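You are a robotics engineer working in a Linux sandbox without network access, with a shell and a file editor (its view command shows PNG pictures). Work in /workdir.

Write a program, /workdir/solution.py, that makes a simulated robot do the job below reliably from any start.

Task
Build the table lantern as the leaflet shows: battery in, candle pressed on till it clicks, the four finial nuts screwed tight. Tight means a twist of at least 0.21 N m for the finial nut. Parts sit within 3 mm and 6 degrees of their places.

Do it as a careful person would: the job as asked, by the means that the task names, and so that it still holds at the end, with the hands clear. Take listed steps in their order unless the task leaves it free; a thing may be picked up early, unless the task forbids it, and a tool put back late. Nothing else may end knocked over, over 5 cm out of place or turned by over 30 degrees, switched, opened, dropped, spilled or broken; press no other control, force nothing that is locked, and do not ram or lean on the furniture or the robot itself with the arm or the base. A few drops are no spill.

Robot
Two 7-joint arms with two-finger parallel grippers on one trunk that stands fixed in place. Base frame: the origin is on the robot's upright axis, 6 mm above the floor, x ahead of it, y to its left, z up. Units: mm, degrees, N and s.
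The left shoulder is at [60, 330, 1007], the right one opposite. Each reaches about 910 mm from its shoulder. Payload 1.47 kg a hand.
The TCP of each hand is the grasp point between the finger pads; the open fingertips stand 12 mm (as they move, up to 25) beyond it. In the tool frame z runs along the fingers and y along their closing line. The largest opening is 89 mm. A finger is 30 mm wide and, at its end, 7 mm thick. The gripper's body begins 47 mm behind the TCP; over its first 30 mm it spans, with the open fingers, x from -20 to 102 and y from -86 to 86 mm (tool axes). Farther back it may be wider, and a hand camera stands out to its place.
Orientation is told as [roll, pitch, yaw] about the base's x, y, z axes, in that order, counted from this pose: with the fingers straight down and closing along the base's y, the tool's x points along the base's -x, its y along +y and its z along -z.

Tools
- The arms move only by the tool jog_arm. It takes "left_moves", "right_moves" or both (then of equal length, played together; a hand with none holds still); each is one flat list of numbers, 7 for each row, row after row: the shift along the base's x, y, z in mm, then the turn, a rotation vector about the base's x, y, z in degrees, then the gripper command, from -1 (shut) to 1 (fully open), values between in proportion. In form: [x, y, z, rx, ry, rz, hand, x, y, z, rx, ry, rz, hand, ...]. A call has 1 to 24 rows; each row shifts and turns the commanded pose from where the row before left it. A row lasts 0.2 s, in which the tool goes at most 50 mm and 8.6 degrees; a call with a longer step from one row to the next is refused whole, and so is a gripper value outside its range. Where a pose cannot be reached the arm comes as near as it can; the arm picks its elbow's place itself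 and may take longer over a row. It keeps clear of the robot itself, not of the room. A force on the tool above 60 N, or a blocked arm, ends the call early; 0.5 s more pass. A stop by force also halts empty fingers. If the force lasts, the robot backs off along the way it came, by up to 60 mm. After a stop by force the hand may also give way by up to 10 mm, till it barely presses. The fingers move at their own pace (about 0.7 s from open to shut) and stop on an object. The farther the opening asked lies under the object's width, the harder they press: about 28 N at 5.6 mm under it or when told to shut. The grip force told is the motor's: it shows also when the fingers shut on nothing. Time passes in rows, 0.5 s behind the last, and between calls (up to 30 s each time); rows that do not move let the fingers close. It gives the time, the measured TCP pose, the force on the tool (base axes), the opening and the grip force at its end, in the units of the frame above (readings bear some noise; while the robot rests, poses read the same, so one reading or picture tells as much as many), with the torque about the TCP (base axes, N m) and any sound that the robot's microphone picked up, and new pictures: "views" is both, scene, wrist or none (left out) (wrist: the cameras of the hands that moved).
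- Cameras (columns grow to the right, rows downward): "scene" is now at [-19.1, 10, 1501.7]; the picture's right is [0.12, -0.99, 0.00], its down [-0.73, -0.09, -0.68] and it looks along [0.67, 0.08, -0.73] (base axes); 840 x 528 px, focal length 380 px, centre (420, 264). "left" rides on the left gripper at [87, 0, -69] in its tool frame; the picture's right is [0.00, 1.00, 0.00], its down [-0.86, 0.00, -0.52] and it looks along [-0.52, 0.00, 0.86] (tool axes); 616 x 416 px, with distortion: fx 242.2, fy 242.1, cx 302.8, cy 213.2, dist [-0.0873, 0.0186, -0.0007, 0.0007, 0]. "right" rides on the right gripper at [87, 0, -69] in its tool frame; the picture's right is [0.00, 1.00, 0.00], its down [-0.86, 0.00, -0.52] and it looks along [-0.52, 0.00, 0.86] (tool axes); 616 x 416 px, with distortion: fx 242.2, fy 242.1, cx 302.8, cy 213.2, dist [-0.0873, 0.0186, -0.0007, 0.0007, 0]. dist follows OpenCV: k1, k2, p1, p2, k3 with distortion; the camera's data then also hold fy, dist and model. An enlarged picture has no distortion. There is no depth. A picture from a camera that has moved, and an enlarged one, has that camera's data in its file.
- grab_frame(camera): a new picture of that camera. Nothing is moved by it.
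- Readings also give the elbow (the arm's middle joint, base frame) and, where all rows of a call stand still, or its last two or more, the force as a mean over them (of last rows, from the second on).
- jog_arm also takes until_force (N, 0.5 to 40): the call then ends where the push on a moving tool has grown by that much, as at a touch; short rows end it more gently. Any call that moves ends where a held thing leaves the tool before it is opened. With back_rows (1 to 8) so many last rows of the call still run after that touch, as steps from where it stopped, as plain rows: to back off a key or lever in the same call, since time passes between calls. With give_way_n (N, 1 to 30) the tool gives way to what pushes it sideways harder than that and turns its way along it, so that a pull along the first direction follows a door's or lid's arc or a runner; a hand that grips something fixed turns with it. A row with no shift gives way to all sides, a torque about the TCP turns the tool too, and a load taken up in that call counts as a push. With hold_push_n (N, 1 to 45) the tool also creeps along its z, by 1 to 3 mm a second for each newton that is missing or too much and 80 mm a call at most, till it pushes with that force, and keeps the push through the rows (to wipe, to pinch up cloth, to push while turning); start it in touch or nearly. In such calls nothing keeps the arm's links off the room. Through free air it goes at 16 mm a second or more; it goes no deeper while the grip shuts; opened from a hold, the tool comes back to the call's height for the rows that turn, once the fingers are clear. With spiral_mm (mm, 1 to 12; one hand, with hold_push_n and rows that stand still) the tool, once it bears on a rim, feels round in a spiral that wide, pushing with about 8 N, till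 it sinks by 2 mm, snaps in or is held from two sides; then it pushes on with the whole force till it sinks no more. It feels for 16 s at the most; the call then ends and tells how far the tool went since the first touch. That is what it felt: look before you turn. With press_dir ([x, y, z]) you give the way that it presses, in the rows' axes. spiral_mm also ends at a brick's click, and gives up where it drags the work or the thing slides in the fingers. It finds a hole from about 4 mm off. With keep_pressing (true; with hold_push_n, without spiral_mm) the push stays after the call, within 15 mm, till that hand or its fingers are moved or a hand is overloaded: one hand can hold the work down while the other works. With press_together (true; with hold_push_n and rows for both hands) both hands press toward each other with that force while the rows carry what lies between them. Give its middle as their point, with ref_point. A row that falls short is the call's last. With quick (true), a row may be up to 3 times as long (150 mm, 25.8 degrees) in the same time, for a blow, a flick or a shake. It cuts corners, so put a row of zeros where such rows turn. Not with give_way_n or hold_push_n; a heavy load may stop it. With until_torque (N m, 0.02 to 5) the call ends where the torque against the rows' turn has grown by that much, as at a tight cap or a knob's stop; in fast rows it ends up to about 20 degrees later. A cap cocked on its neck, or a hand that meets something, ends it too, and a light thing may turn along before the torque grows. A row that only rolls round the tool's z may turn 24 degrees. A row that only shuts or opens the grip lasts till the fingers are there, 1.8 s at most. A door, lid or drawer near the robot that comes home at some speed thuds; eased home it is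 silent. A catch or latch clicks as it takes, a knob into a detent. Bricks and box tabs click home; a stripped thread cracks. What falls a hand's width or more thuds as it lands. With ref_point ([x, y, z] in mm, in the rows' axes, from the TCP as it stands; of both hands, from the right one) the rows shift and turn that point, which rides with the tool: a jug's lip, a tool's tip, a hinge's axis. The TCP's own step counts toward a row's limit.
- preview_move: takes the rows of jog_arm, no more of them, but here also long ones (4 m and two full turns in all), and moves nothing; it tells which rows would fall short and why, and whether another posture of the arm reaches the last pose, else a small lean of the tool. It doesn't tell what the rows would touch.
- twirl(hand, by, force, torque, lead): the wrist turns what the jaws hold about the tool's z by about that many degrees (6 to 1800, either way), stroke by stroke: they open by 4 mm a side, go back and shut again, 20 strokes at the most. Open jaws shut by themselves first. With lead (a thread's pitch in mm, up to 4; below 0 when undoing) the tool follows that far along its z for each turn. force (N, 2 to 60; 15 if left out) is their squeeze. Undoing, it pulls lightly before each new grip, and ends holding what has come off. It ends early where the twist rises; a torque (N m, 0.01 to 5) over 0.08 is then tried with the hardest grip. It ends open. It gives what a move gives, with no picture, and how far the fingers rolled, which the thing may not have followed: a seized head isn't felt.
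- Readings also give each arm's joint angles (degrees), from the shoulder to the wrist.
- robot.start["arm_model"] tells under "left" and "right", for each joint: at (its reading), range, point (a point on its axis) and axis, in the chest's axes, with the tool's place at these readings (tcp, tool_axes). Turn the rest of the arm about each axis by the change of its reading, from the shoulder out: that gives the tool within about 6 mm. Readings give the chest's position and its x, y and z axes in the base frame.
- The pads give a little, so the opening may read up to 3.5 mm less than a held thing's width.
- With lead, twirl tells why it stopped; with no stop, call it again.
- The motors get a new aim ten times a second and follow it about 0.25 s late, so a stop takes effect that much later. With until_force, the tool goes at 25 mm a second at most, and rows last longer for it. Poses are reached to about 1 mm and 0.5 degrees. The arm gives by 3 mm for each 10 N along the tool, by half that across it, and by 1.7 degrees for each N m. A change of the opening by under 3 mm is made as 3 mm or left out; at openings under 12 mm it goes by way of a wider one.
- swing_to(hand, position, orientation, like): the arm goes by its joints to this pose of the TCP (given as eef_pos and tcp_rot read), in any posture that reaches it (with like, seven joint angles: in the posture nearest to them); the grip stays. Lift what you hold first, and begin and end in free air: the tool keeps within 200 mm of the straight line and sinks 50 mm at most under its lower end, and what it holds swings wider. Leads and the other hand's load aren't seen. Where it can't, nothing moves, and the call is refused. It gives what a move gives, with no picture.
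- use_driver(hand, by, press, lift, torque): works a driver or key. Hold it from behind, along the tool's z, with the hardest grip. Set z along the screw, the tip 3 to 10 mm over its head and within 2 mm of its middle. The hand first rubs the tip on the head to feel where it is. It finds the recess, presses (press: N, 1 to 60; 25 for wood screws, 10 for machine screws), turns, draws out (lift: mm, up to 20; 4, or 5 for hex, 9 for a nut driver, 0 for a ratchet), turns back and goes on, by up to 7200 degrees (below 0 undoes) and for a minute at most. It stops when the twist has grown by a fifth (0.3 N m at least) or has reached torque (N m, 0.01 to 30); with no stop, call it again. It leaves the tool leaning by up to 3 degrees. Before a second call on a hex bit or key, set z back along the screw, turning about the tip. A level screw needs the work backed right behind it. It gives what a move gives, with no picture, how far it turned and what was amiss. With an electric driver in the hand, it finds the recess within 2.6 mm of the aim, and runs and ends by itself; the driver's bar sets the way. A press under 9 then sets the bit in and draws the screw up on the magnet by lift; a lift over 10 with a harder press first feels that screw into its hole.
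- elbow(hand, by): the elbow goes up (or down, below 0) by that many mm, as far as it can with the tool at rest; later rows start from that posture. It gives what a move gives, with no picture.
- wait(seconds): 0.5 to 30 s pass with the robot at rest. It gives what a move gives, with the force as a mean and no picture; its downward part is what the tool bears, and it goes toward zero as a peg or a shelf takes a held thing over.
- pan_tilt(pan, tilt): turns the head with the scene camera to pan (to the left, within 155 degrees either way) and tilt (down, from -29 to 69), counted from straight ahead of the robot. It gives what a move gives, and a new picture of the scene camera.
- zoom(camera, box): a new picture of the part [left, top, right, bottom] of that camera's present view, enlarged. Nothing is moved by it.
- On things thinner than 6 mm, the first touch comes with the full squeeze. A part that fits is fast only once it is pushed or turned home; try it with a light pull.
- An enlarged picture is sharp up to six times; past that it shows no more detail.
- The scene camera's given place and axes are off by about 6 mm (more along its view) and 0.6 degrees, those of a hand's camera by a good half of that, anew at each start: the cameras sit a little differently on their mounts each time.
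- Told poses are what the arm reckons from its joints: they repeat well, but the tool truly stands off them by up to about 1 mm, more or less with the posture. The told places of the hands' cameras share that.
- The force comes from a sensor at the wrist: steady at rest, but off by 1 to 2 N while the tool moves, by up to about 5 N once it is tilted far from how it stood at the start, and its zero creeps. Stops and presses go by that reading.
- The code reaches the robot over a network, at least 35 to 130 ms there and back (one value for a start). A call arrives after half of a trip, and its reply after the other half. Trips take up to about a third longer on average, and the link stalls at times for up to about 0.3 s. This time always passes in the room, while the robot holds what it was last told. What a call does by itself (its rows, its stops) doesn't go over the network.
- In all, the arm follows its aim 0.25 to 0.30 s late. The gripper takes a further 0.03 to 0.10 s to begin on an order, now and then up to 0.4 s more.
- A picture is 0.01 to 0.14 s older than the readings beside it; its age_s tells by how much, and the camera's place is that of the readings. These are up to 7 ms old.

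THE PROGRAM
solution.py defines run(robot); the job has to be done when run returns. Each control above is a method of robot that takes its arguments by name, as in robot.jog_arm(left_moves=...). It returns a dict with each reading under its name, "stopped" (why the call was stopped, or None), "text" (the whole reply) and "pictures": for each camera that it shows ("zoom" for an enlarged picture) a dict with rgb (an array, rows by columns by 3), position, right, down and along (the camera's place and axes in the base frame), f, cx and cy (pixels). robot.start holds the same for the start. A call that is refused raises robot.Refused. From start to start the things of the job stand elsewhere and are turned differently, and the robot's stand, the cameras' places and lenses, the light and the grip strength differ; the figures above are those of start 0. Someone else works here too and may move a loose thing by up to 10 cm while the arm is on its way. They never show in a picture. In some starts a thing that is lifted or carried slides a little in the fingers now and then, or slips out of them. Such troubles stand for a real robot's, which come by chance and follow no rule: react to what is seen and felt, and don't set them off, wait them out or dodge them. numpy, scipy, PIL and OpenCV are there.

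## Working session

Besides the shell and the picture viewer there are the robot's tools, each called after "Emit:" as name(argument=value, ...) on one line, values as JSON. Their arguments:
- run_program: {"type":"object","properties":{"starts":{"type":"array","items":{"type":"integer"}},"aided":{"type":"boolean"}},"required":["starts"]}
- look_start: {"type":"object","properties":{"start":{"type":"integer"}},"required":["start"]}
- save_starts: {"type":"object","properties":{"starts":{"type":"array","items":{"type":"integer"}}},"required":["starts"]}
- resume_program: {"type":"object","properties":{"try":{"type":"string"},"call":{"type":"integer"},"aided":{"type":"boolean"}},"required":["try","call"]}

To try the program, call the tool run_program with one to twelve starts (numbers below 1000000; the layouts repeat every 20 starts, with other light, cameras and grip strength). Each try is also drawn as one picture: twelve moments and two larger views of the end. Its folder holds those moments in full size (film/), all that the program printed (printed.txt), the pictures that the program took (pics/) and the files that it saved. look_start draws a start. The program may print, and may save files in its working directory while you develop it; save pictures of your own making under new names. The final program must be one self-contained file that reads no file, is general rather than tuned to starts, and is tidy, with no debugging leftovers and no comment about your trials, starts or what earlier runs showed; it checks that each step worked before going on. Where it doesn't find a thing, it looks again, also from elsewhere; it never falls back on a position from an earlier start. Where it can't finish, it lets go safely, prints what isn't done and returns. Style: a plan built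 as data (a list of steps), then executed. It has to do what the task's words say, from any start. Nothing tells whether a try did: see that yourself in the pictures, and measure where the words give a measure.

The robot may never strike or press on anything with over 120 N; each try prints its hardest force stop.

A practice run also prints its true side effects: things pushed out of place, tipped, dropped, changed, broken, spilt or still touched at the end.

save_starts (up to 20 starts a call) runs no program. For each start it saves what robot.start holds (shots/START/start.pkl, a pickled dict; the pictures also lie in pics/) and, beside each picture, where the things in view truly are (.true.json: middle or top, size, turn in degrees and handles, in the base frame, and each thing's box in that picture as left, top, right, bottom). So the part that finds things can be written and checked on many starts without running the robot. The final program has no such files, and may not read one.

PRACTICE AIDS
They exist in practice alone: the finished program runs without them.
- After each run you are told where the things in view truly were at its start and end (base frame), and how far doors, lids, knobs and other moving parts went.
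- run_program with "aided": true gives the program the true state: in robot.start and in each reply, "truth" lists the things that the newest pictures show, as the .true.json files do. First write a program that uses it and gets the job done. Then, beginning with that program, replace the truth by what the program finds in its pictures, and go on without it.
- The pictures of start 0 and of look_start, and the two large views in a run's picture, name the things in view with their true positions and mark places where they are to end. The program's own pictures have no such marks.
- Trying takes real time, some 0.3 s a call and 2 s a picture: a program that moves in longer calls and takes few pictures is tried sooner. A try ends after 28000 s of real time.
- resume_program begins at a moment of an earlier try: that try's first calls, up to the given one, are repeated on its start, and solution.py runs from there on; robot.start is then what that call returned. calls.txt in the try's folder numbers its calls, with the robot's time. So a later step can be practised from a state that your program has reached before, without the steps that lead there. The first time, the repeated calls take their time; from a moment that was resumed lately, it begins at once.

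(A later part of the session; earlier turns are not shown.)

```bash
cd /workdir/dev; cat src/30_vision.py src/40_robot.py
```

```text
# ---------------------------------------------------------------- seeing: edge search and edge fit

SHAPE_ERROR = 0.15
TINTS = np.array([[1, 1, 1], [1.5, 0, -1.5], [-1, 2, -1]]).T / 3    # brightness, red against blue, green against both


class View:
    """An enlarged (undistorted) picture. Its true pose is told pose, then mount error, then the arm's sag."""

    def __init__(self, picture, mount, screens=()):
        self.told = camera_pose(picture)
        self.mount, self.sag, self.screens = mount, Unknown(), list(screens)
        self.focal = picture["f"]
        self.centre = np.array([picture["cx"], picture["cy"]]) - 0.5
        self.rgb = np.asarray(picture["rgb"], np.float32)
        self.size = np.array(self.rgb.shape[1::-1])
        self.tones = np.log(self.rgb + 30)
        smooth = cv2.GaussianBlur(self.tones, (0, 0), 1.0)
        self.grain = max(0.0025, float(np.median(norm(smooth[:, 2:] - smooth[:, :-2], axis=2))) / 2)
        self.depth, self.oddness, self._maps = None, None, {}

    @property
    def pose(self):
        return self.told @ self.mount.pose @ self.sag.pose

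    def pixels(self, points):
        seen = carry(inv(self.pose), points)
        return self.centre + self.focal * seen[..., :2] / np.maximum(seen[..., 2:], 1.0)

    def scale(self, point):
        """Pixels for each mm at this point."""
        return self.focal / max(carry(inv(self.pose), point)[2], 30.0)

    def inside(self, pixels, margin=3):
        return ((pixels > margin) & (pixels < self.size - 1 - margin)).all(-1)

    def normals(self, points, tangents):
        along = self.pixels(points + 0.1 * tangents) - self.pixels(points)
        return along[:, ::-1] * (1, -1) / np.maximum(norm(along, axis=1, keepdims=True), 1e-9)

    def facing(self, body, most=3000, framed=False):
        """At most so many of the body's edge rows, in its own frame, that it does not hide itself."""
        eye = carry(inv(body.pose), self.pose[:3, 3])
        rows = body.shape.outline(eye)
        rows = rows[rows[:, 6] > 0]
        if framed:
            rows = rows[self.inside(self.pixels(carry(body.pose, rows[:, :3])))]
        rows = rows[::1 + len(rows) // most]
        return rows[~body.shape.hides(rows[:, :3], eye, -0.25)]

    def unhidden(self, body, rows, others):
        points, eye = carry(body.pose, rows[:, :3]), self.pose[:3, 3]
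        hidden = np.zeros(len(rows), bool)
        for other in others:
            if other is not body:
                hidden |= other.hides(points, eye, -0.25)
        for screen in self.screens:
            hidden |= screen.hides(points, eye, 0.0)
        return rows[~hidden]

    def visible(self, body, others=()):
        """The body's edge rows that are in the picture and that nothing known hides."""
        return self.unhidden(body, self.facing(body, framed=True), others)

    def edges_near(self, points, tangents, reach):
        """Along each point's normal: the normal, and the places and strengths of the four strongest edges."""
        centres, normals = self.pixels(points), self.normals(points, tangents)
        offsets = np.arange(-np.ceil(reach) - 3, np.ceil(reach) + 3.1, 0.5, dtype=np.float32)
        profile = 0
        for side in (-2.4, -1.2, 0, 1.2, 2.4):
            spots = (centres + side * normals[:, ::-1] * (1, -1))[:, None] + offsets[:, None] * normals[:, None]
            profile = profile + cv2.remap(self.rgb, spots.astype(np.float32), None, cv2.INTER_LINEAR,
                                          borderMode=cv2.BORDER_REPLICATE) / 5
        profile = cv2.GaussianBlur(profile, (9, 1), 1.5)
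        level = (profile[:, 2:] + profile[:, :-2]) / 2 + 30
        slope = norm(profile[:, 2:] - profile[:, :-2], axis=2)
        before, here, after = slope[:, :-2], slope[:, 1:-1], slope[:, 2:]
        contrast = np.where((here > before) & (here >= after), here / level.mean(2)[:, 1:-1], 0)
        places = offsets[2:-2] + 0.25 * (before - after) / np.minimum(before - 2 * here + after, -1e-9)
        best = np.argsort(-contrast, axis=1)[:, :4]
        contrast, places = np.take_along_axis(contrast, best, 1), np.take_along_axis(places, best, 1)
        strength = contrast ** 2 / (contrast ** 2 + (4 * self.grain) ** 2)
        strength *= np.sqrt(contrast / np.maximum(contrast[:, :1], 1e-9))
        return normals, (normals * centres).sum(1, keepdims=True) + places, strength

    def edge_maps(self, slack):
        """For twelve directions of the normal: how clear an edge lies within slack pixels."""
        slack = int(np.clip(round(slack), 1, 12))
        if slack not in self._maps:
            smooth = cv2.GaussianBlur(self.tones, (0, 0), 1.0)
            across, down = (cv2.Sobel(smooth, -1, *order, scale=1 / 8) for order in ((1, 0), (0, 1)))
            xx, xy, yy = (cv2.GaussianBlur((a * b).sum(2), (0, 0), 1.0)
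                          for a, b in ((across, across), (across, down), (down, down)))
            energy = xx + yy + (4 * self.grain) ** 2
            disc = cv2.getStructuringElement(cv2.MORPH_ELLIPSE, (2 * slack - 1,) * 2)
            maps = []
            for angle in np.arange(12) * np.pi / 6:
                match = np.maximum(((xx - yy) * np.cos(angle) + 2 * xy * np.sin(angle)) / energy, 0) ** 3
                maps.append(cv2.GaussianBlur(cv2.dilate(match.astype(np.float32), disc), (0, 0), 0.5 * slack))
            self._maps[slack] = np.array(maps)
        return self._maps[slack]

    def compare(self, things):
        """Notes for each pixel how far away the known things are, and how unlike their face there it looks (0 to 1)."""
        tints = cv2.resize(self.tones, None, fx=0.5, fy=0.5, interpolation=cv2.INTER_AREA) @ TINTS
        lines, columns = np.indices(tints.shape[:2])
        rays = np.dstack([(np.dstack([columns, lines]) * 2 + 0.5 - self.centre) / self.focal, np.ones(lines.shape)]) @ self.pose[:3, :3].T
        depths = np.array([thing.hits(self.pose[:3, 3], rays.reshape(-1, 3)).reshape(lines.shape) for thing in [*things, *self.screens]])
        depth = np.nan_to_num(depths.min(0), posinf=0)
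        faces = 3 * depths.argmin(0) + np.abs(np.cross(*np.gradient(rays * depth[..., None], axis=(0, 1)))).argmax(-1)
        oddness = np.full(lines.shape, 9.0)
        for face in np.unique(faces[depth > 0]):
            mask = (faces == face) & (depth > 0)
            near = cv2.dilate(mask.astype(np.uint8), np.ones((3, 3))) > 0
            usual = np.median(tints[mask], axis=0)
            spread = 1.5 * np.median(np.abs(tints[mask] - usual), axis=0) + (0.05, 0.012, 0.008)
            oddness[near] = np.minimum(oddness[near], norm((tints[near] - usual) / spread, axis=1))
        self.depth, self.oddness = depth, np.clip(oddness / 3 - 0.6, 0, 1)

    def strangeness(self, points):
        """The oddness at the points; nan where they are not in sight."""
        pixels = self.pixels(points)
        columns, lines = (pixels * self.inside(pixels)[:, None] / 2 + 0.25).astype(int).T
        seen = self.inside(pixels) & (carry(inv(self.pose), points)[:, 2] < self.depth[lines, columns] + 2)
        return np.where(seen, self.oddness[lines, columns], np.nan)


def camera_pose(picture):
    pose = shift(*picture["position"])
    pose[:3, :3] = Rotation.from_matrix(np.c_[picture["right"], picture["down"], picture["along"]]).as_matrix()
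    return pose


def edge_match(view, maps, body, shifts, others):
    """How much of the body's edges the picture shows at each of its shifts, and how much there is to show."""
    whole = view.facing(body, most=400)
    rows = view.unhidden(body, whole, others)
    points = carry(body.pose, rows[:, :3])
    normals = view.normals(points, rows[:, 3:6] @ body.pose[:3, :3].T)
    bins = np.round(np.arctan2(normals[:, 1], normals[:, 0]) * 12 / np.pi).astype(int) % 12
    pixels = view.pixels(points + shifts[:, None])
    framed = view.inside(pixels, 0)
    columns, lines = np.moveaxis(np.round(pixels * framed[..., None]).astype(int), -1, 0)
    return np.where(framed, maps[bins, lines, columns], 0.25) @ rows[:, 6], max(rows[:, 6].sum(), 0.5 * whole[:, 6].sum())


def search(views, shape, poses, reach, pitch, others=(), keep=4, admit=None):
    """The best matches, as (score, pose), among the given poses shifted level by up to reach (x and y).

    admit tells at which of some places the shape's middle may be."""
    reach = np.broadcast_to(reach, 2)
    counts = np.ceil(reach / (12 * pitch)).astype(int)
    half = reach / counts
    xs, ys = (np.arange(-round(h / pitch), round(h / pitch) + 1) * pitch for h in half)
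    grid = np.array([(x, y, 0) for x in xs for y in ys])
    tiles = [(2 * np.array(cell) + 1) * half - reach for cell in np.ndindex(*counts)]
    maps = [view.edge_maps((0.7 * pitch + view.sag.spread[0] / 2) * view.scale(poses[0][:3, 3])) for view in views]
    matches = []
    for pose, tile in itertools.product(poses, tiles):
        body = Body(shape, shift(*tile) @ pose)
        shifts = grid[admit(body.middle + grid)] if admit else grid
        if len(shifts):
            shown, whole = zip(*(edge_match(*sight, body, shifts, others) for sight in zip(views, maps)))
            scores = sum(shown) / sum(whole)
            matches += [(scores[index], shift(*shifts[index]) @ body.pose) for index in np.argsort(-scores)[:6]]
    best = []
    for score, pose in sorted(matches, key=lambda match: -match[0]):
        if len(best) < keep and all(shape.apart(pose, other) > 3 * pitch for _, other in best):
            best.append((score, pose))
    return best


def fit(views, bodies, others=(), slack=3.0, cameras=()):
    """Adjusts the bodies, the views' sags and the given cameras' mounts till the bodies' edges lie on the pictures'."""
    unknowns = {id(u): u for u in [*bodies, *(c.mount for c in cameras), *(v.sag for v in views)] if u.spread.any()}
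    slots = {key: slice(6 * i, 6 * i + 6) for i, key in enumerate(unknowns)}
    weights = block_diag(*(u.weights for u in unknowns.values()))
    for share in (1, 0.55, 0.3, 0.15, 0.08, 0):
        sightings = []
        for view, body in itertools.product(views, bodies):
            rows = view.visible(body, [*bodies, *others])
            if len(rows) >= 4:
                points = carry(body.pose, rows[:, :3])
                blur = max(0.8, share * slack * view.scale(points.mean(0)))
                found = view.edges_near(points, rows[:, 3:6] @ body.pose[:3, :3].T, min(2.5 * blur, 40))
                sightings.append((view, body, rows, blur, *found))
        for _ in range(4):
            matrix = weights.copy()
            vector = -weights @ np.concatenate([to_vector(inv(u.prior) @ u.pose) for u in unknowns.values()])
            for view, body, rows, blur, normals, places, strength in sightings:
                relative = inv(view.pose) @ body.pose
                seen = carry(relative, rows[:, :3])
                flat = seen[:, :2] / seen[:, 2:]
                misses = places - (normals * (view.centre + view.focal * flat)).sum(1, keepdims=True)
                likely = strength * np.exp(-0.5 * (misses / blur) ** 2)
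                likely /= likely.sum(1, keepdims=True) + 0.15
                miss = (likely * misses).sum(1) / np.maximum(likely.sum(1), 1e-9)
                variance = (0.5 * blur) ** 2 + (SHAPE_ERROR * view.focal / seen[:, 2]) ** 2
                weight = rows[:, 6] * likely.sum(1) / (1 + len(rows) / 30) / variance
                pull = view.focal / seen[:, 2:] * np.c_[normals, -(normals * flat).sum(1)]
                jacobian = np.zeros((len(rows), len(weights)))
                of_camera = -np.einsum("ni,nij->nj", pull, lever(seen))
                of_body = np.einsum("ni,nij->nj", pull @ relative[:3, :3], lever(rows[:, :3]))
                for unknown, block in ((body, of_body), (view.mount, of_camera), (view.sag, of_camera)):
                    if id(unknown) in slots:
                        jacobian[:, slots[id(unknown)]] = block
                matrix += jacobian.T @ (weight[:, None] * jacobian)
                vector += jacobian.T @ (weight * miss)
            change = np.linalg.solve(matrix, vector)
            for key, unknown in unknowns.items():
                unknown.pose = unknown.pose @ from_vector(change[slots[key]])


def support(views, body, others=(), least=0.25):
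    """The share of the body's visible edges that the pictures confirm; low where under least of it is in view."""
    confirmed, expected, whole = 0.0, 0.0, 0.0
    for view in views:
        rows = view.visible(body, others)
        whole = max(whole, view.facing(body)[:, 6].sum())
        if len(rows) >= 4:
            points = carry(body.pose, rows[:, :3])
            leeway = max(1.0, 0.35 * view.scale(points.mean(0)))
            normals, places, strength = view.edges_near(points, rows[:, 3:6] @ body.pose[:3, :3].T, 2 * leeway)
            misses = places - (normals * view.pixels(points)).sum(1, keepdims=True)
            confirmed += rows[:, 6] @ (strength * np.exp(-0.5 * (misses / leeway) ** 2)).max(1)
            expected += rows[:, 6].sum()
    return confirmed / max(expected, least * whole, 1e-9)


def fit_best(views, body, starts, others, spread, slack, pivot=(0, 0, 0)):
    """Fits the body from each of the starts and keeps the best, in doubt the nearest; returns its support."""
    others, trials = [other for other in others if other is not body], []
    for start in starts:
        trial = Body(body.shape, start).expect(spread, pivot)
        fit(views, [trial], others, slack=slack)
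        share = support(views, trial, others)
        trials.append((share - 0.004 * min(body.shape.apart(trial.pose, body.pose), 10), share, trial.pose))
        for view in views:
            view.sag.pose = view.sag.prior
    _, share, body.pose = max(trials, key=lambda trial: trial[0])
    return share


def track(views, body, others, reach, swing, spread, rises=(0,)):
    """Looks for the body within reach mm and swing degrees of its pose and moves it to the best match.

    Returns the support for that match."""
    pitch = float(np.clip(reach / 8, 1, 3))
    step = np.degrees(3 * pitch / norm(np.ptp(body.corners[:, :2], axis=0)))
    angles = np.linspace(-swing, swing, 1 + 2 * int(np.ceil(swing / step)))
    poses = [shift(*body.middle + rise * UP) @ turn(z=angle) @ shift(*-body.middle) @ body.pose
             for angle in angles for rise in rises]
    matches = search(views, body.shape, poses, reach, pitch, [other for other in others if other is not body], keep=2)
    starts = [body.pose] + [pose for score, pose in matches if score > 0.8 * matches[0][0]]
    return fit_best(views, body, starts, others, spread, 1.5 * pitch)


def strange_room(views, corner, size, cell):
    """For each cell of a room: how well the views agree that something unknown is in it."""
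    cells = np.moveaxis(np.indices(np.round(size / cell).astype(int)), 0, -1)
    votes = np.array([view.strangeness(corner + cell * cells.reshape(-1, 3)) for view in views])
    count = np.isfinite(votes).sum(0)
< truncated lines 263-298 >
...e))
    return bodies
# ---------------------------------------------------------------- the robot: hands and cameras

MARGIN = 8.0        # mm of stretch that an arm always keeps in hand
ROLL_LIMIT = 155.0
TILT_LIMIT = 100.0
TRUNK = 200.0       # the wrists stay at least this far ahead
OPEN = 89.0


class Setback(Exception):
    """Something did not work; the step may be tried again."""


class Impasse(Exception):
    """The job cannot go on."""


class Link:
    """The robot's controls, keeping the newest readings and what was heard."""

    def __init__(self, robot):
        self.robot, self.reading, self.sounds = robot, dict(robot.start), []

    def __call__(self, control, **arguments):
        try:
            reply = getattr(self.robot, control)(**arguments)
        except self.robot.Refused as refusal:
            raise Setback(f"{control} was refused: {refusal}") from refusal
        self.reading.update(reply)
        self.sounds += [str(reply["heard"])] if reply.get("heard") else []
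        return reply


def fingertips(opening):
    """How far the fingertips stand beyond the TCP."""
    return np.sqrt(55 ** 2 - (opening / 2 - 8.6) ** 2) - 30


@lru_cache
def hand_shape(opening, with_camera=True):
    shape, tip, half = Shape(5), fingertips(opening), opening / 2
    for side in (-1, 1):
        shape.block(32, 7, tip - 9, tip, 0, side * (half + 3.5)).block(32, 13.5, tip - 41, tip - 9, 0, side * (half + 6.75))
        shape.block(28, 24, -47, tip - 39, 0, side * (half + 14)).block(28, 30, -70, -35, 0, side * (40 + 0.36 * opening))
    shape.block(50, 104, -90, -47).block(63, 104, -125, -90).block(76, 104, -160, -125).block(26, 28, -122, -84, -43)
    shape.lathe([(50, -300, 1), (50, -160, 1)])
    if with_camera:
        shape.block(34, 28, -100, -67, 94).block(30, 16, -116, -90, 70).block(30, 16, -133, -107, 45)
    return shape


FOREARM = Shape(10).lathe([(55, -50, 1), (55, 300, 1)])


def pointing(yaw, lean=0.0):
    """The tool pointing down with its camera toward yaw, the fingers leaning that way by lean."""
    return turn(z=yaw) @ turn(y=-lean) @ DOWN


def lean_of(pose):
    """The rotation vector that tips a tool from straight down to this pose's direction."""
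    axis = np.cross(-UP, pose[:3, 2])
    return axis / max(norm(axis), 1e-9) * tilt_of(pose @ DOWN)


class Hand:
    def __init__(self, link, side):
        self.link, self.side = link, side
        model = link.reading["arm_model"][side]
        joints, axis = np.array(model["point"]), np.array(model["tool_axes"][2])
        self.shoulder = joints[0] + link.reading["chest position"]
        self.length = norm(joints[3] - joints[0]) + norm(joints[5] - joints[3])
        self.wrist_back = (model["tcp"] - joints[5]) @ axis
        self.wrist_aside = norm(np.cross(model["tcp"] - joints[5], axis))
        outside = np.sign(self.shoulder[1])
        self.parking = shift(*self.shoulder + (350, outside * 100, 90)) @ pointing(outside * 110, -33)
        self.camera = Camera(link, side, self)
        self.asked, self.tare = OPEN, np.zeros(3)
        self.load, self.hold = None, None
        self.failures = []      # poses at which this hand has had no luck

    @property
    def pose(self):
        pose = shift(*self.link.reading[self.side + "_eef_pos"])
        pose[:3, :3] = Rotation.from_euler("xyz", self.link.reading[self.side + "_tcp_rot"], degrees=True).as_matrix()
        return pose @ turn(y=180)

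    @property
    def opening(self):
        return self.link.reading[self.side + "_grip_width"]

    @property
    def force(self):
        return np.array(self.link.reading[self.side + "_contact_force"])

    @property
    def torque(self):
        return np.array(self.link.reading[self.side + "_wrist_torque"])

    def body(self, pose=None, opening=None, with_camera=True):
        shape = hand_shape(int(round(self.opening if opening is None else opening)), with_camera)
        return Body(shape, self.pose if pose is None else pose)

    def forearm(self, pose):
        """About where the wrist and the forearm are at this pose of the tool."""
        aside = np.cross(pose[:3, 2], carry(turn(z=self.outward(pose[:3, 3])), (0, 1, 0)))
        wrist = carry(pose, (0, 0, -self.wrist_back)) - self.wrist_aside * aside
        way = self.shoulder - wrist + np.sqrt(max(self.length ** 2 - norm(self.shoulder - wrist) ** 2, 0)) * UP
        return Body(FOREARM, upright(*wrist, heading(way)) @ turn(y=np.degrees(np.arccos(way[2] / norm(way)))))

    def outward(self, place):
        return heading(np.asarray(place)[:2] - self.shoulder[:2])

    def slack(self, pose):
        """How much farther the arm could stretch at this pose."""
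        wrist = (pose[:3, 3] - self.shoulder) @ pose[:3, :3] - (0, 0, self.wrist_back)
        return self.length - np.hypot(wrist[2], norm(wrist[:2]) - self.wrist_aside)

    def roll(self, pose):
        """About the last joint's angle: 0 where the camera stands on the side away from the shoulder."""
        return wrap(yaw_of(turn(*-lean_of(pose)) @ pose) - self.outward(pose[:3, 3]))

    def reaches(self, pose):
        """Whether the arm can take this pose. The more the tool leans, the less it can roll."""
        tilt = tilt_of(pose @ DOWN)
        if tilt > TILT_LIMIT or self.slack(pose) < MARGIN or carry(pose, (0, 0, -self.wrist_back))[0] < TRUNK:
            return False
        roll, sideways = self.roll(pose), carry(turn(z=-self.outward(pose[:3, 3])), lean_of(pose))[0]
        return (abs(roll) <= ROLL_LIMIT - 1.3 * max(tilt - 30, 0) and abs(roll + sideways) <= ROLL_LIMIT + 10
                and all(norm(step_between(pose, failure)) > 8 for failure in self.failures))

    def eased(self, pose, pivot):
        """The pose, leaning outward about pivot (tool frame) as far as the arm needs to reach it."""
        point = carry(pose, pivot)
        axis = carry(turn(z=self.outward(point)), (0, -1, 0))
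        for _ in range(60):
            if self.slack(pose) >= MARGIN - 1:
                break
            pose = shift(*point) @ turn(*axis) @ shift(*-point) @ pose
        return pose

    def jog(self, steps, **options):
        """Plays the steps as rows; returns why they were cut short, or None."""
        grip = 2 * self.asked / OPEN - 1
        for first in range(0, len(steps), 24):
            rows = [float(value) for step in steps[first:first + 24] for value in (*step, grip)]
            reply = self.link("jog_arm", **{self.side + "_moves": rows}, **options)
            if self.load is not None:
                self.load.pose = self.pose @ self.hold
                if self.opening < 1.2 or "left the tool" in str(reply["stopped"]):
                    part, self.load = self.load, None
                    raise Setback(f"the {part.kind.name} has slipped out of the fingers")
            if reply["stopped"] or "out of reach" in reply["text"]:
                return reply["stopped"] or "out of reach"
        return None

    def follow(self, poses, pace=45.0, **options):
        """Goes through the poses, by at most pace mm a row."""
        steps = []
        for start, end in zip([self.pose, *poses], poses):
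            step = step_between(start, end)
            count = max(1, int(np.ceil(max(norm(step[:3]) / pace, norm(step[3:]) / 8.4))))
            steps += [step / count] * count
        return self.jog(steps, **options)

    def move(self, offset, pace=45.0, **options):
        return self.follow([shift(*offset) @ self.pose], pace, **options)

    def settle(self, goal, point=(0, 0, 0), tolerance=0.3):
        """Nudges the tool till point (tool frame) stands where the goal puts it.

        The joints move in steps of about a millimetre at the tool, so tiny tilts are tried to land between them."""
        self.jog([np.zeros(6)])
        for attempt in range(8):
            miss = carry(goal, point) - carry(self.pose, point)
            if norm(miss) > 8:
                raise Setback(f"the {self.side} hand does not get to its place")
            if norm(miss[:2]) < tolerance * (1 + attempt / 12) and abs(miss[2]) < 0.9:
                break
            tilt = carry(turn(z=137 * attempt), (0.12, 0, 0)) * (attempt > 1)
            self.jog([np.r_[0.6 * miss, tilt], np.zeros(6)])

    def relax(self):
        """Gives way to what pushes the tool sideways."""
        for _ in range(4):
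            push = (self.force - self.tare) * (1, 1, 0)
            if norm(push) < 1.3:
                break
            self.jog([np.r_[0.25 * push * min(1, 5 / norm(push)), 0, 0, 0], np.zeros(6)])

    def press(self, force, done=lambda: False):
        """Presses straight down, a little harder each time, till it is done or has reached the force; then eases off."""
        for _ in range(30):
            push = self.force - self.tare
            if done() or push[2] > force or norm(self.force) > 54:
                break
            self.jog([np.r_[0.25 * push[:2], -2, 0, 0, 0], np.zeros(6)])
        log("pressed", self.force - self.tare, self.link.sounds)
        for _ in range(4):
            push = self.force - self.tare
            if push[2] > 3:
                self.jog([np.r_[push * (0.2, 0.2, 0.25), 0, 0, 0], np.zeros(6)])

    def grip(self, opening):
        if opening != self.asked:
            self.asked = opening
            self.jog([np.zeros(6)])

    def let_go(self):
        part, self.load = self.load, None
        self.grip(part.kind.width_along(self.hold[1, :3]) + part.kind.play)

    def rise(self, height, **options):
        """Goes straight up to this height, leaning outward where the arm is too short."""
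        top = shift(z=max(height - self.pose[2, 3], 5)) @ self.pose
        pivot = np.zeros(3) if self.load is None else self.hold[:3, 3]
        return self.follow([self.eased(pose, pivot) for pose in stretch(self.pose, top, 20)], **options)

    def course(self, goal):
        """Poses on the straight way to the goal, rolling the way round that the wrist allows."""
        ends = [np.r_[pose[:3, 3], lean_of(pose), self.roll(pose)] for pose in (self.pose, goal)]
        span = ends[1] - ends[0]
        count = int(np.ceil(max(norm(span[:3]) / 40, (norm(span[3:6]) + abs(span[6])) / 7.5, 1)))
        return [shift(*row[:3]) @ turn(*row[3:6]) @ pointing(row[6] + self.outward(row[:3]))
                for row in np.linspace(*ends, count + 1)]

    def cross(self, goal, things, headroom=18.0):
        """Goes up, across and down to the goal, clear of the things, with what it holds; tells whether it got there."""
        course = self.course(goal)
        tops = [carry(thing.pose, thing.shape.skin[::3]) for thing in things if thing is not self.load]
        tops = np.concatenate(tops + [np.zeros((1, 3))])
        moving = self.body().shape.skin[::4]
        pivot = np.zeros(3)
        if self.load is not None:
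            moving, pivot = np.r_[moving, carry(self.hold, self.load.shape.skin[::3])], self.hold[:3, 3]
        floor = cKDTree(tops[:, :2])
        height = -np.inf
        for pose in course:
            points = carry(pose, moving)
            pairs = cKDTree(points[:, :2]).sparse_distance_matrix(floor, 30, output_type="ndarray")
            if len(pairs):
                height = max(height, pose[2, 3] + (tops[pairs["j"], 2] - points[pairs["i"], 2]).max() + headroom)
        raised = [shift(z=max(0, height - pose[2, 3])) @ pose for pose in course]
        way = [*stretch(course[0], raised[0]), *raised[1:], *stretch(raised[-1], goal)]
        stopped = self.follow([self.eased(pose, pivot) for pose in way[:-1]] + [goal])
        if stopped not in (None, "out of reach"):
            raise Setback(f"the {self.side} hand was stopped on its way: {stopped}")
        return norm(step_between(self.pose, goal)) < 5

    def travel(self, goal, things, opening=None):
        """Goes to the goal; where a joint comes to its end, it unfolds the arm at the side and tries anew."""
        if opening not in (None, self.asked):
            lifts = (lift for lift in range(0, 200, 20) if self.body(shift(z=lift) @ self.pose, opening).gap(things, 15) == 15)
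            self.rise(self.pose[2, 3] + next(lifts, 200))
            self.grip(opening)
        if not self.cross(goal, things):
            self.cross(self.parking, things)
            self.park()
            if not self.cross(goal, things):
                self.failures.append(goal)
                raise Setback(f"the {self.side} hand does not get to its place")

    def park(self):
        """Swings into the arm's usual posture at the side, from where its camera overlooks the table."""
        angles = Rotation.from_matrix((self.parking @ turn(y=180))[:3, :3]).as_euler("xyz", degrees=True)
        self.link("swing_to", hand=self.side, position=self.parking[:3, 3].tolist(), orientation=angles.tolist(),
                  like=[-27, -15, 0, 110, 0, 85, 0])


def stretch(start, end, pace=40.0):
    """Poses on the straight way after start, up to end; none where the two are the same."""
    step = step_between(start, end)
    count = int(np.ceil(norm(step[:3]) / pace - 1e-6))
    return [stepped(start, step * (index + 1) / count) for index in range(count)]


class Camera:
    def __init__(self, link, name, hand=None):
        self.link, self.name, self.hand = link, name, hand
        self.mount = Unknown(spread=(3, 3, 3, 0.35, 0.35, 0.35) if hand else (5, 5, 8, 0.6, 0.6, 0.6))
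        self.note(link.reading["pictures"][name])

    def note(self, picture):
        self.focal, self.centre = picture["f"], np.array([picture["cx"], picture["cy"]])
        self.size = np.array(np.shape(picture["rgb"])[1::-1])
        self.bend = picture.get("dist", (0, 0))[:2]
        self.seat = inv(self.hand.pose) @ camera_pose(picture) if self.hand else camera_pose(picture)

    def parked(self):
        """This camera with a mount error of its own, which takes up how the parked arm stands off its told pose."""
        camera = copy.copy(self)
        camera.mount = Unknown(self.mount.pose, (1, 1, 1, 0.2, 0.2, 0.2))
        return camera

    def view(self, points, screens, margin):
        """An enlarged picture of the points, with margin mm around them."""
        pose = (self.hand.pose @ self.seat if self.hand else self.seat) @ self.mount.pose
        seen = carry(inv(pose), points)
        depth = np.maximum(seen[:, 2:], 30)
        flat = np.clip(np.r_[seen[:, :2] - margin, seen[:, :2] + margin] / np.r_[depth, depth], -1.3, 1.3)
        square = (flat ** 2).sum(1, keepdims=True)
        pixels = self.centre + self.focal * flat * (1 + self.bend[0] * square + self.bend[1] * square ** 2)
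        pixels = np.clip(pixels, 0, self.size)
        half = self.size / 2 * np.clip((np.ptp(pixels, axis=0) / self.size).max(), 1 / 6, 0.9)
        middle = np.clip((pixels.min(0) + pixels.max(0)) / 2, half, self.size - half)
        reply = self.link("zoom", camera=self.name, box=np.r_[middle - half, middle + half].tolist())
        return View(reply["pictures"]["zoom"], self.mount, screens)
```

```bash
cd /workdir/dev; sed -n 258,300p src/30_vision.py; cat src/50_job.py src/55_find.py
```

```text
def strange_room(views, corner, size, cell):
    """For each cell of a room: how well the views agree that something unknown is in it."""
    cells = np.moveaxis(np.indices(np.round(size / cell).astype(int)), 0, -1)
    votes = np.array([view.strangeness(corner + cell * cells.reshape(-1, 3)) for view in views])
    count = np.isfinite(votes).sum(0)
    room = np.nansum(votes, 0) / (count + 0.5) + np.nan_to_num(votes, nan=1).min(0) * (count > 1)
    return room.reshape(cells.shape[:3]) / 2


def fill_room(views, shape, corner, size, cell, breed, tries=1200):
    """Poses at which the shape fills out something unknown in this room, the best first.

    They are found by random descent; with breed, the worse tries start anew from the better ones."""
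    room, dice, middle = strange_room(views, corner, size, cell), np.random.default_rng(0), shape.corners.mean(0)
    skin, half = dice.choice(shape.skin, 60, replace=False) - middle, shape.corners[-1] - middle
    probes = np.r_[skin * (1 / cell - 0.5 / half), skin * (1 / cell + 2.5 / half)]
    weights = np.repeat([1, -0.5], len(skin)) / len(skin)
    chances = (room ** 3 / (gaussian_filter(room ** 3, 5) + 0.01)).ravel() + 1e-12
    places = np.transpose(np.unravel_index(dice.choice(room.size, tries, p=chances / chances.sum()), room.shape)) * 1.0
    turns = Rotation.from_euler("xyz", np.c_[90 * dice.integers(4, size=(tries, 2)), dice.uniform(0, 360, tries)], degrees=True).as_matrix()
    for stride, blur in ((4, 2.0), (2.5, 1.4), (1.5, 1.0), (0.8, 0.7), (0.4, 0.5)):
        blurred, scores = gaussian_filter(room, blur), np.full(tries, -1.0)
        for _ in range(25):
            moves = dice.normal(0, stride, (2, tries, 3)) * dice.integers(2, size=(2, tries, 3))
            new_places, new_turns = places + moves[0], Rotation.from_rotvec(moves[1] * cell / norm(half)).as_matrix() @ turns
            spots = (new_turns @ probes.T + new_places[..., None]).transpose(1, 0, 2)
            new_scores = map_coordinates(blurred, spots, order=0) @ weights
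            better = new_scores > scores
            places[better], turns[better], scores[better] = new_places[better], new_turns[better], new_scores[better]
        order = np.repeat(np.argsort(-scores), 1 + breed)[:tries]
        places, turns, scores = places[order], turns[order], scores[order]
    for place, rotation in zip(places[scores > 0.1], turns):
        yield np.r_[np.c_[rotation, corner + cell * place - rotation @ middle], np.eye(4)[3:]]


def distinct(shape, poses, gap, keep):
    """Bodies at the first of the poses that stick out of each other by more than the gap."""
    bodies = []
    for pose in poses:
        if len(bodies) < keep and all(other.gaps(carry(pose, shape.skin[::3])).max() > gap for other in bodies):
            bodies.append(Body(shape, pose))
    return bodies
# ---------------------------------------------------------------- what is known about the table

SEEN, CLEARLY_SEEN = 0.45, 0.6              # least support for a thing to count as seen
STANDING = (5, 5, 0.5, 0, 0, 5)             # spread of a thing that stands at a known height
SAG = (0.4, 0.4, 0.4, 0.05, 0.05, 0.05)     # spread of a hand's camera about its told pose
FAR_SAG = (0.8, 0.8, 0.8, 0, 0, 0)          # and of a camera that watches from afar
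TABLE_SEARCH = upright(700, 0, 740)         # middle of the room in which the kit is first looked for
EDGE, WHOLE_EDGE = (Shape(4).line((0, -half, 0), (0, half, 0)) for half in (110, 400))


class Job:
    def __init__(self, robot):
        self.link = Link(robot)
        self.hands = [Hand(self.link, side) for side in ("left", "right")]
        self.head = Camera(self.link, "scene")
        self.watchers = [self.head]
        self.table, self.lantern, self.stores = None, None, {}
        self.loose, self.lost, self.seated = [], [], []
        self.busy, self.way = None, None

    def things(self, but=None):
        return [thing for thing in (self.table, self.lantern, *self.stores.values(), *self.loose) if thing not in (None, but)]

    def pieces(self):
        """The things with the lantern taken apart, so that each is of one colour."""
        seated = [Body(kind.shape, self.lantern.pose @ seat) for kind, seat in self.seated]
        return [*self.things(self.lantern), Body(BASE, self.lantern.pose), *seated]

    def vacant(self, places):
        return np.min([thing.gaps(np.add(places, 3 * UP)) for thing in self.things()], axis=0) > 1

    def admits(self, body):
        """Whether there is room for the body among the things."""
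        return self.vacant(0.8 * carry(body.pose, body.shape.skin) + 0.2 * body.middle).mean() > 0.85

    def lose(self, part):
        self.loose.remove(part)
        self.lost.append(part)

    def hands_for(self, place):
        return sorted(self.hands, key=lambda hand: norm(place - hand.shoulder))

    def use(self, hand):
        """Makes this the working hand, with the other one out of its way."""
        if self.busy is not hand:
            self.rest()
        self.busy = hand
        return hand

    def rest(self):
        if self.busy:
            self.busy.cross(self.busy.parking, self.things())
            self.busy.park()
            self.busy.grip(OPEN)
            self.busy = None

    def turn_head(self, pan):
        self.head.note(self.link("pan_tilt", pan=pan, tilt=48)["pictures"]["scene"])

    def look(self, camera, points, margin=8.0):
        screens = [hand.body(with_camera=hand is not camera.hand) for hand in self.hands if hand in (camera.hand, self.busy)]
        return camera.view(points, screens, margin)

    def views(self, points, margin=12.0):
        """Pictures of the points from the working hand, the head and the parked hands."""
        self.link("wait", seconds=0.5)
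        near = [self.look(self.busy.camera, points, margin)] if self.busy else []
        far = [self.look(camera, points, margin + 15) for camera in self.watchers if camera is self.head or camera.hand is not self.busy]
        for view in far:
            view.sag.expect(FAR_SAG)
        return near + far

    def look_from(self, hand, target, distance, yaw, lean):
        """Brings the hand's camera to look at the target from this distance."""
        focus = carry(hand.camera.seat, (0, 0, distance))
        self.use(hand).travel(hand.eased(shift(*target) @ pointing(yaw, lean) @ shift(*-focus), focus), self.things())
        self.link("wait", seconds=0.5)


def patch(middle, depth, width):
    """The corners of a level rectangle about this pose."""
    return carry(middle, [(depth / 2 * i, width / 2 * j, 0) for i, j in CORNERS])


def discover(job, shape, name):
    """Finds a large thing anywhere on the table with the head camera."""
    for pan, swing in ((0, 30), (15, 90), (-15, 180)):
        if pan:
            job.turn_head(pan)
        middle = TABLE_SEARCH if job.table is None else upright(*TABLE_SEARCH[:2, 3], job.table.place[2])
        view = job.look(job.head, patch(middle, 500, 1160))
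        poses = [middle @ turn(z=yaw) for yaw in range(-swing, swing + 1, 6)]
        for _, pose in search([view], shape, poses, (240, 540), 6, keep=3):
            body = Body(shape, pose)
            if track([job.look(job.head, body.corners, 20)], body, [], 12, 6, (5, 5, 2, 0, 0, 5)) > SEEN:
                return body
    raise Setback(f"the {name} was not found")


def survey(job):
    """Finds the base, the tray, the rack and the table's near edge."""
    for hand in job.hands:
        hand.park()
    job.turn_head(0)
    job.lantern = base = discover(job, BASE, "base")
    hand = job.use(job.hands[0])
    from_head = job.look(job.head, base.corners, 20)
    hand.travel(shift(*(base.place + (-200, 60, 330))) @ pointing(-20, 45), [])
    job.look_from(hand, base.place + 60 * UP, 400, hand.outward(base.place), 50)
    from_hand = job.look(hand.camera, base.corners, 40)
    before = base.pose
    if track([from_hand], base, [], 45, 4, (9, 9, 15, 0, 0, 5), rises=(-20, -10, 0, 10, 20)) < SEEN:
        raise Setback("the hand's camera does not see the base")
    job.head.mount.pose = inv(from_head.told) @ shift(*base.place - before[:3, 3]) @ from_head.pose
    fit([from_hand, from_head], [base.expect((3, 3, 3, 0, 0, 2))], cameras=[job.head])
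    job.table = Body(TABLE, find_edge(job, hand))
    job.rest()
    for store, shape in (("tray", TRAY), ("rack", RACK)):
        job.stores[store] = discover(job, stocked(store, shape), store)


def find_edge(job, hand):
    """The table's near edge: the first long line on the way from the base to the robot."""
    for back in (270, 340):
        edge = shift(*job.lantern.place * (1, 0.5, 1) - (back, 0, 0))
        job.look_from(hand, edge[:3, 3], 400, 0, 10)
        view = job.look(hand.camera, patch(edge, 220, 240))
        lines = search([view], EDGE, [edge @ turn(z=yaw) for yaw in range(-12, 13)], (100, 0.5), 2, keep=8)
        lines = [pose for score, pose in lines if score > 0.6]
        if lines:
            return max(lines, key=lambda pose: pose[0, 3])
    raise Setback("the table's edge was not found")


def relocate(job, body, name):
    """Brings the pose of the lantern, the tray or the rack up to date, wherever it has gone."""
    before, trials = upright(*body.place[:2], job.table.place[2], yaw_of(body.pose)), []
    for reach, swing in ((12, 6), (36, 18), (130, 45)):
        body.pose = before
        trials.append((track(job.views(body.corners, reach), body, job.things(), reach, swing, STANDING), body.pose))
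        agreed = len(trials) > 1 and norm(step_between(trials[-2][1], body.pose)) < 3
        if trials[-1][0] > (SEEN if agreed else CLEARLY_SEEN):
            break
    share, body.pose = max(trials, key=lambda trial: trial[0])
    if share < SEEN:
        body.pose = before
        raise Setback(f"the {name} was not found")


# ---------------------------------------------------------------- drawing the base within reach

TRAIL = 0.0042      # degrees by which the base swings round for each mm of pull and mm of lever


def choose_workplace(job):
    """Near the table's edge, between the arms and clear of the tray and the rack."""
    places = []
    for y in range(-60, 101, 5):
        x = max(carry(job.table.pose, (0, y + side - job.table.place[1], 0))[0] for side in (-75, 75)) + 80
        pose = upright(max(x, 560), y, job.table.place[2])
        places.append((Body(BASE, pose).gap(job.stores.values(), 30) - abs(y - 10) / 2, pose))
    return max(places, key=lambda place: place[0])[1]


def rod_grasp(job, rod, pull):
    """A hand and a pose from which to pinch this rod and pull it, so low down that the base does not tip."""
    options = []
    for hand, yaw, lean in itertools.product(job.hands, range(-45, 46, 15), (62, 68)):
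        pose = shift(*rod) @ pointing(yaw, lean) @ shift(z=-10)
        back = carry(turn(z=yaw), (-55, 0, 15))
        stations = [shift(*offset) @ pose for offset in (0 * back, back, pull, pull + back)]
        if all(hand.reaches(station) for station in stations):
            room = min(hand.body(station, 35).gap(job.things(job.lantern), 25) for station in stations)
            room = min(room, hand.body(pose, 35).gap([job.lantern], 25) + 15)
            options.append((room + 6 * (hand is job.busy) - abs(yaw) / 15 - lean / 6, room, hand, pose, back))
    _, room, hand, pose, back = max(options, key=lambda option: option[0], default=(0, 0, None, None, None))
    if room < 5:
        raise Setback("no hand can get at the base")
    return job.use(hand), pose, back


def draw_base(job):
    """Walks the base to the workplace, pulling its two near rods in turn."""
    lantern, workplace, height = job.lantern, choose_workplace(job), 70
    for _ in range(24):
        relocate(job, lantern, "base")
        square = upright(*lantern.place, wrap(yaw_of(lantern.pose), 90))
        near = [(-ROD, ROD, height), (-ROD, -ROD, height)]
        rods = carry(square, near)
        lags = (carry(workplace, near) - rods) * (1, 1, 0)
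        first, second = np.argsort(-norm(lags, axis=1))
        if norm(lags[first]) < 9:
            lantern.pose = square
            job.rest()
            return
        pull = lags[first] * min(1, 1 - (norm(lags[second]) - 36) / norm(lags[first]))
        hand, pose, back = rod_grasp(job, rods[first], pull)
        hand.grip(35)
        if norm(hand.pose[:3, 3] - pose[:3, 3]) < 160 and hand.pose[0, 3] < pose[0, 3] - 20:
            hand.follow([shift(*back) @ pose], 25)
        else:
            hand.travel(shift(*back) @ pose, job.things())
        if hand.follow([pose], 12, until_force=5):
            height = min(height + 4, 82)
        else:
            hand.grip(0)
            if 3 < hand.opening < 9:
                hand.move(pull, 10)
                swing = TRAIL * np.cross(rods[first] - lantern.place, pull)[2]
                lantern.pose = shift(*rods[first] + pull) @ turn(z=swing) @ shift(*-rods[first]) @ lantern.pose
            hand.grip(35)
        hand.move(back, 20)
    raise Setback("the base does not come to the workplace")


def calibrate(job):
    """Learns how the three cameras sit on their mounts from several views of the base, the tray and the rack."""
    lantern, views = job.lantern, []
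    for hand, (store, whole) in zip(job.hands, job.stores.items()):
        job.look_from(hand, whole.place + 30 * UP, 380, hand.outward(whole.place), 25)
        of_store, of_base = job.look(hand.camera, whole.corners, 20), []
        for roll, lean, distance in ((-100, 8, 290), (100, 8, 290), (0, 8, 290), (0, 60, 330)):
            job.look_from(hand, lantern.place + 70 * UP, distance, hand.outward(lantern.place) + roll, lean)
            of_base += [job.look(hand.camera, points) for points in (lantern.corners, lantern.corners[::2])]
            of_base[-1].sag = of_base[-2].sag.expect(SAG)
        fit(of_base, [lantern.expect((4, 4, 4, 0, 0, 2))], job.things(), slack=6, cameras=[hand.camera])
        if support(of_base, lantern) < SEEN:
            hand.camera.mount.pose = np.eye(4)
            raise Setback("the base is not where it was")
        whole.pose = upright(*whole.place[:2], lantern.place[2], yaw_of(whole.pose))
        if track([of_store], whole, [lantern], 16, 2, STANDING) < SEEN:
            raise Setback(f"the {store} is not where it was")
        of_store.sag.expect(SAG)
        views += [*of_base, of_store]
    job.rest()
    bodies = [lantern, *job.stores.values()]
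    job.watchers = [job.head] + [hand.camera.parked() for hand in job.hands]
    for camera in job.watchers:
        from_afar = [job.look(camera, body.corners, 15) for body in bodies]
        fit(from_afar, [body.hold_fixed() for body in bodies], slack=8 if camera is job.head else 4, cameras=[camera])
        views += from_afar
    cameras = job.watchers + [hand.camera for hand in job.hands]
    fit(views, [body.expect((2, 2, 1, 0, 0, 1)) for body in bodies], slack=2, cameras=cameras)
    edge = Body(WHOLE_EDGE, shift(z=lantern.place[2] - job.table.place[2]) @ job.table.pose, (4, 0, 0, 0, 0, 0.7))
    fit([job.look(camera, edge.corners, 15) for camera in job.watchers], [edge], slack=6)
    job.table.pose = edge.pose
    job.stores["tray"].shape, job.stores["rack"].shape = TRAY, RACK
    job.loose = [Part(kind, job.stores[kind.store].pose @ home) for kind in KINDS for home in kind.homes]
# ---------------------------------------------------------------- finding parts that have been moved or dropped

ROOM = np.array([400.0, 400.0, 260.0])      # the table is searched in rooms of this size
FARTHEST = 870.0                            # and no farther ahead than this
AREAS = [(x, y, 0) for x in (110, 310) for y in (500, 250, 0, -250, -500)]


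def floor_under(things, places):
    """The height of what a part at each of the places would rest on; 0 beside the table."""
    floors = np.zeros(len(places))
    for thing in things:
        spots = carry(inv(thing.pose), places)[:, :2]
        for low, high in thing.shape.boxes:
            if (high - low)[:2].min() > 100:
                over = ((spots > low[:2]) & (spots < high[:2])).all(1)
                floors[over] = np.maximum(floors[over], thing.place[2] + high[2])
    return floors


def bed_down(job, part):
    """Takes the errors of sight out of a fallen part's pose: what is nearly level is level, and it rests on its floor."""
    pose = max((part.pose @ spin for spin in part.kind.symmetries), key=lambda pose: round(pose[2, 2], 1))
    axis = max([*pose[:3, :3].T, *-pose[:3, :3].T], key=lambda axis: axis[2])
    if not part.kind.fold and abs(pose[2, 2]) < 0.997:
        pose = pose @ turn(z=heading(pose[2, :2]))
        axis = pose[:3, 0]
    if norm(axis[:2]) * norm(np.ptp(part.shape.corners, axis=0)) < 3.5:
        pose = shift(*part.middle) @ turn(*np.degrees(np.cross(axis, UP))) @ shift(*-part.middle) @ pose
    skin = carry(pose, part.shape.skin)
    lifts = floor_under(job.things(part), skin) - skin[:, 2]
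    part.pose = shift(z=max(lifts[np.abs(lifts) < 3], default=0)) @ pose


def suspects(job, kind, views, area):
    """Lists of poses, one for each place at which the views may show a part of this kind."""
    shape, reach = kind.shape, norm(np.ptp(kind.shape.corners, axis=0)) / 2 + 20
    if kind.store == "rack":
        restings = [turn(z=yaw_of(job.stores["rack"].pose) + 90) @ turn(x=lean) for lean in (-7, 0, 7)]
    else:
        restings = [np.eye(4)] + [kind.lying(yaw) for yaw in range(0, 360, 20) if kind.topples and not kind.fold]
    poses = [shift(*area + floor * UP) @ pose for floor in (0, PLATE) for pose in restings]
    places = [Body(shape, pose) for _, pose in search(views[-2:], shape, poses, 144, 4, keep=2, admit=job.vacant)]
    corner = np.minimum(area - ROOM * (0.5, 0.5, 0), (FARTHEST - ROOM[0], np.inf, np.inf))
    for place in distinct(shape, fill_room(views, shape, corner, ROOM, 4, breed=False), reach - 10, 6) + places:
        poses = fill_room(views, shape, place.middle - reach, np.full(3, 2 * reach), reach / 40, breed=True)
        poses = [place.pose] + [body.pose for body in distinct(shape, poses, 2.5, 6)]
        yield poses + [pose @ likeness for pose in poses[:3] for likeness in kind.likenesses]


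def search_area(job, part, area):
    """Looks for the part about this place, from afar and from above; tells whether it is there."""
    points = np.r_[patch(shift(*area), 300, 300), patch(shift(*area + 60 * UP), 300, 300)]
    hand = job.hands_for(area)[0]
    job.rest()
    views = job.views(points, 0)
    for roll, lean in ((-70, 10), (0, 25)):
        job.look_from(hand, area + 20 * UP, 380, hand.outward(area) + roll * np.sign(hand.shoulder[1]), lean)
        views.append(job.look(hand.camera, points, 0))
    for view in views:
        view.compare(job.pieces())
    for poses in suspects(job, part.kind, views, area):
        trial = Body(part.shape, poses[0])
        if fit_best(views, trial, poses, job.things(), part.kind.tumbled, 3) > SEEN + 0.03 and job.admits(trial):
            poses += [trial.pose @ likeness for likeness in (np.eye(4), *part.kind.likenesses)]
            closer = job.views(trial.corners) + views[-2:-1]
            if fit_best(closer, trial, poses, job.things(), part.kind.tumbled, 3) > CLEARLY_SEEN and job.admits(trial):
                part.pose = trial.pose
                return True
    return False


def hunt(job, part):
    """Searches the table for a lost part, beginning where it was last."""
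    last = np.r_[part.middle[:2], job.table.place[2]]
    areas = sorted(carry(job.table.pose, AREAS), key=lambda area: norm(area - last))
    if not any(search_area(job, part, area) for area in [last, *areas, last]):
        raise Impasse(f"the {part.kind.name} is nowhere to be found")
    bed_down(job, part)
    job.lost.remove(part)
    job.loose.append(part)


def take_stock(job):
    """Looks where the lantern, the tray and the rack now stand, and finds what is lost."""
    job.rest()
    relocate(job, job.lantern, "lantern")
    for name, store in job.stores.items():
        before, riders = store.pose, [part for part in job.loose if store.gaps([part.place])[0] < 9]
        relocate(job, store, name)
        if store.shape.apart(before, store.pose) < 3:
            store.pose = before
        for part in riders:
            part.pose = store.pose @ inv(before) @ part.pose
    for part in list(job.lost):
        hunt(job, part)


def sight_loose(job, part):
    """Looks closely at a waiting part; it counts as lost if it is not about where it was."""
    before, views = part.pose, job.views(part.corners)
    leans = (-12, -8, -4, 0, 4, 8, 12) if part.stands and part.kind.store == "rack" else (0,)
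    fit_best(views, part, [part.straightened @ turn(x=lean) for lean in leans], job.things(), part.freedom, 2)
    if track(views, part, job.things(), 8, part.swing, part.freedom) < SEEN + 0.05:
        part.pose = before
        job.lose(part)
        raise Setback(f"the {part.kind.name} is not where it was")
    if part.kind is BATTERY:
        nubs = [Body(NUB, pose) for pose in (part.pose, part.pose @ BATTERY.inverted)]
        right, wrong = (support(views[:1], nub) if len(views[0].visible(nub)) else 0.3 for nub in nubs)
        log("nub", right, wrong)
        if wrong > right:
            part.pose = nubs[1].pose
            raise Setback("the battery lies the other way round")
```

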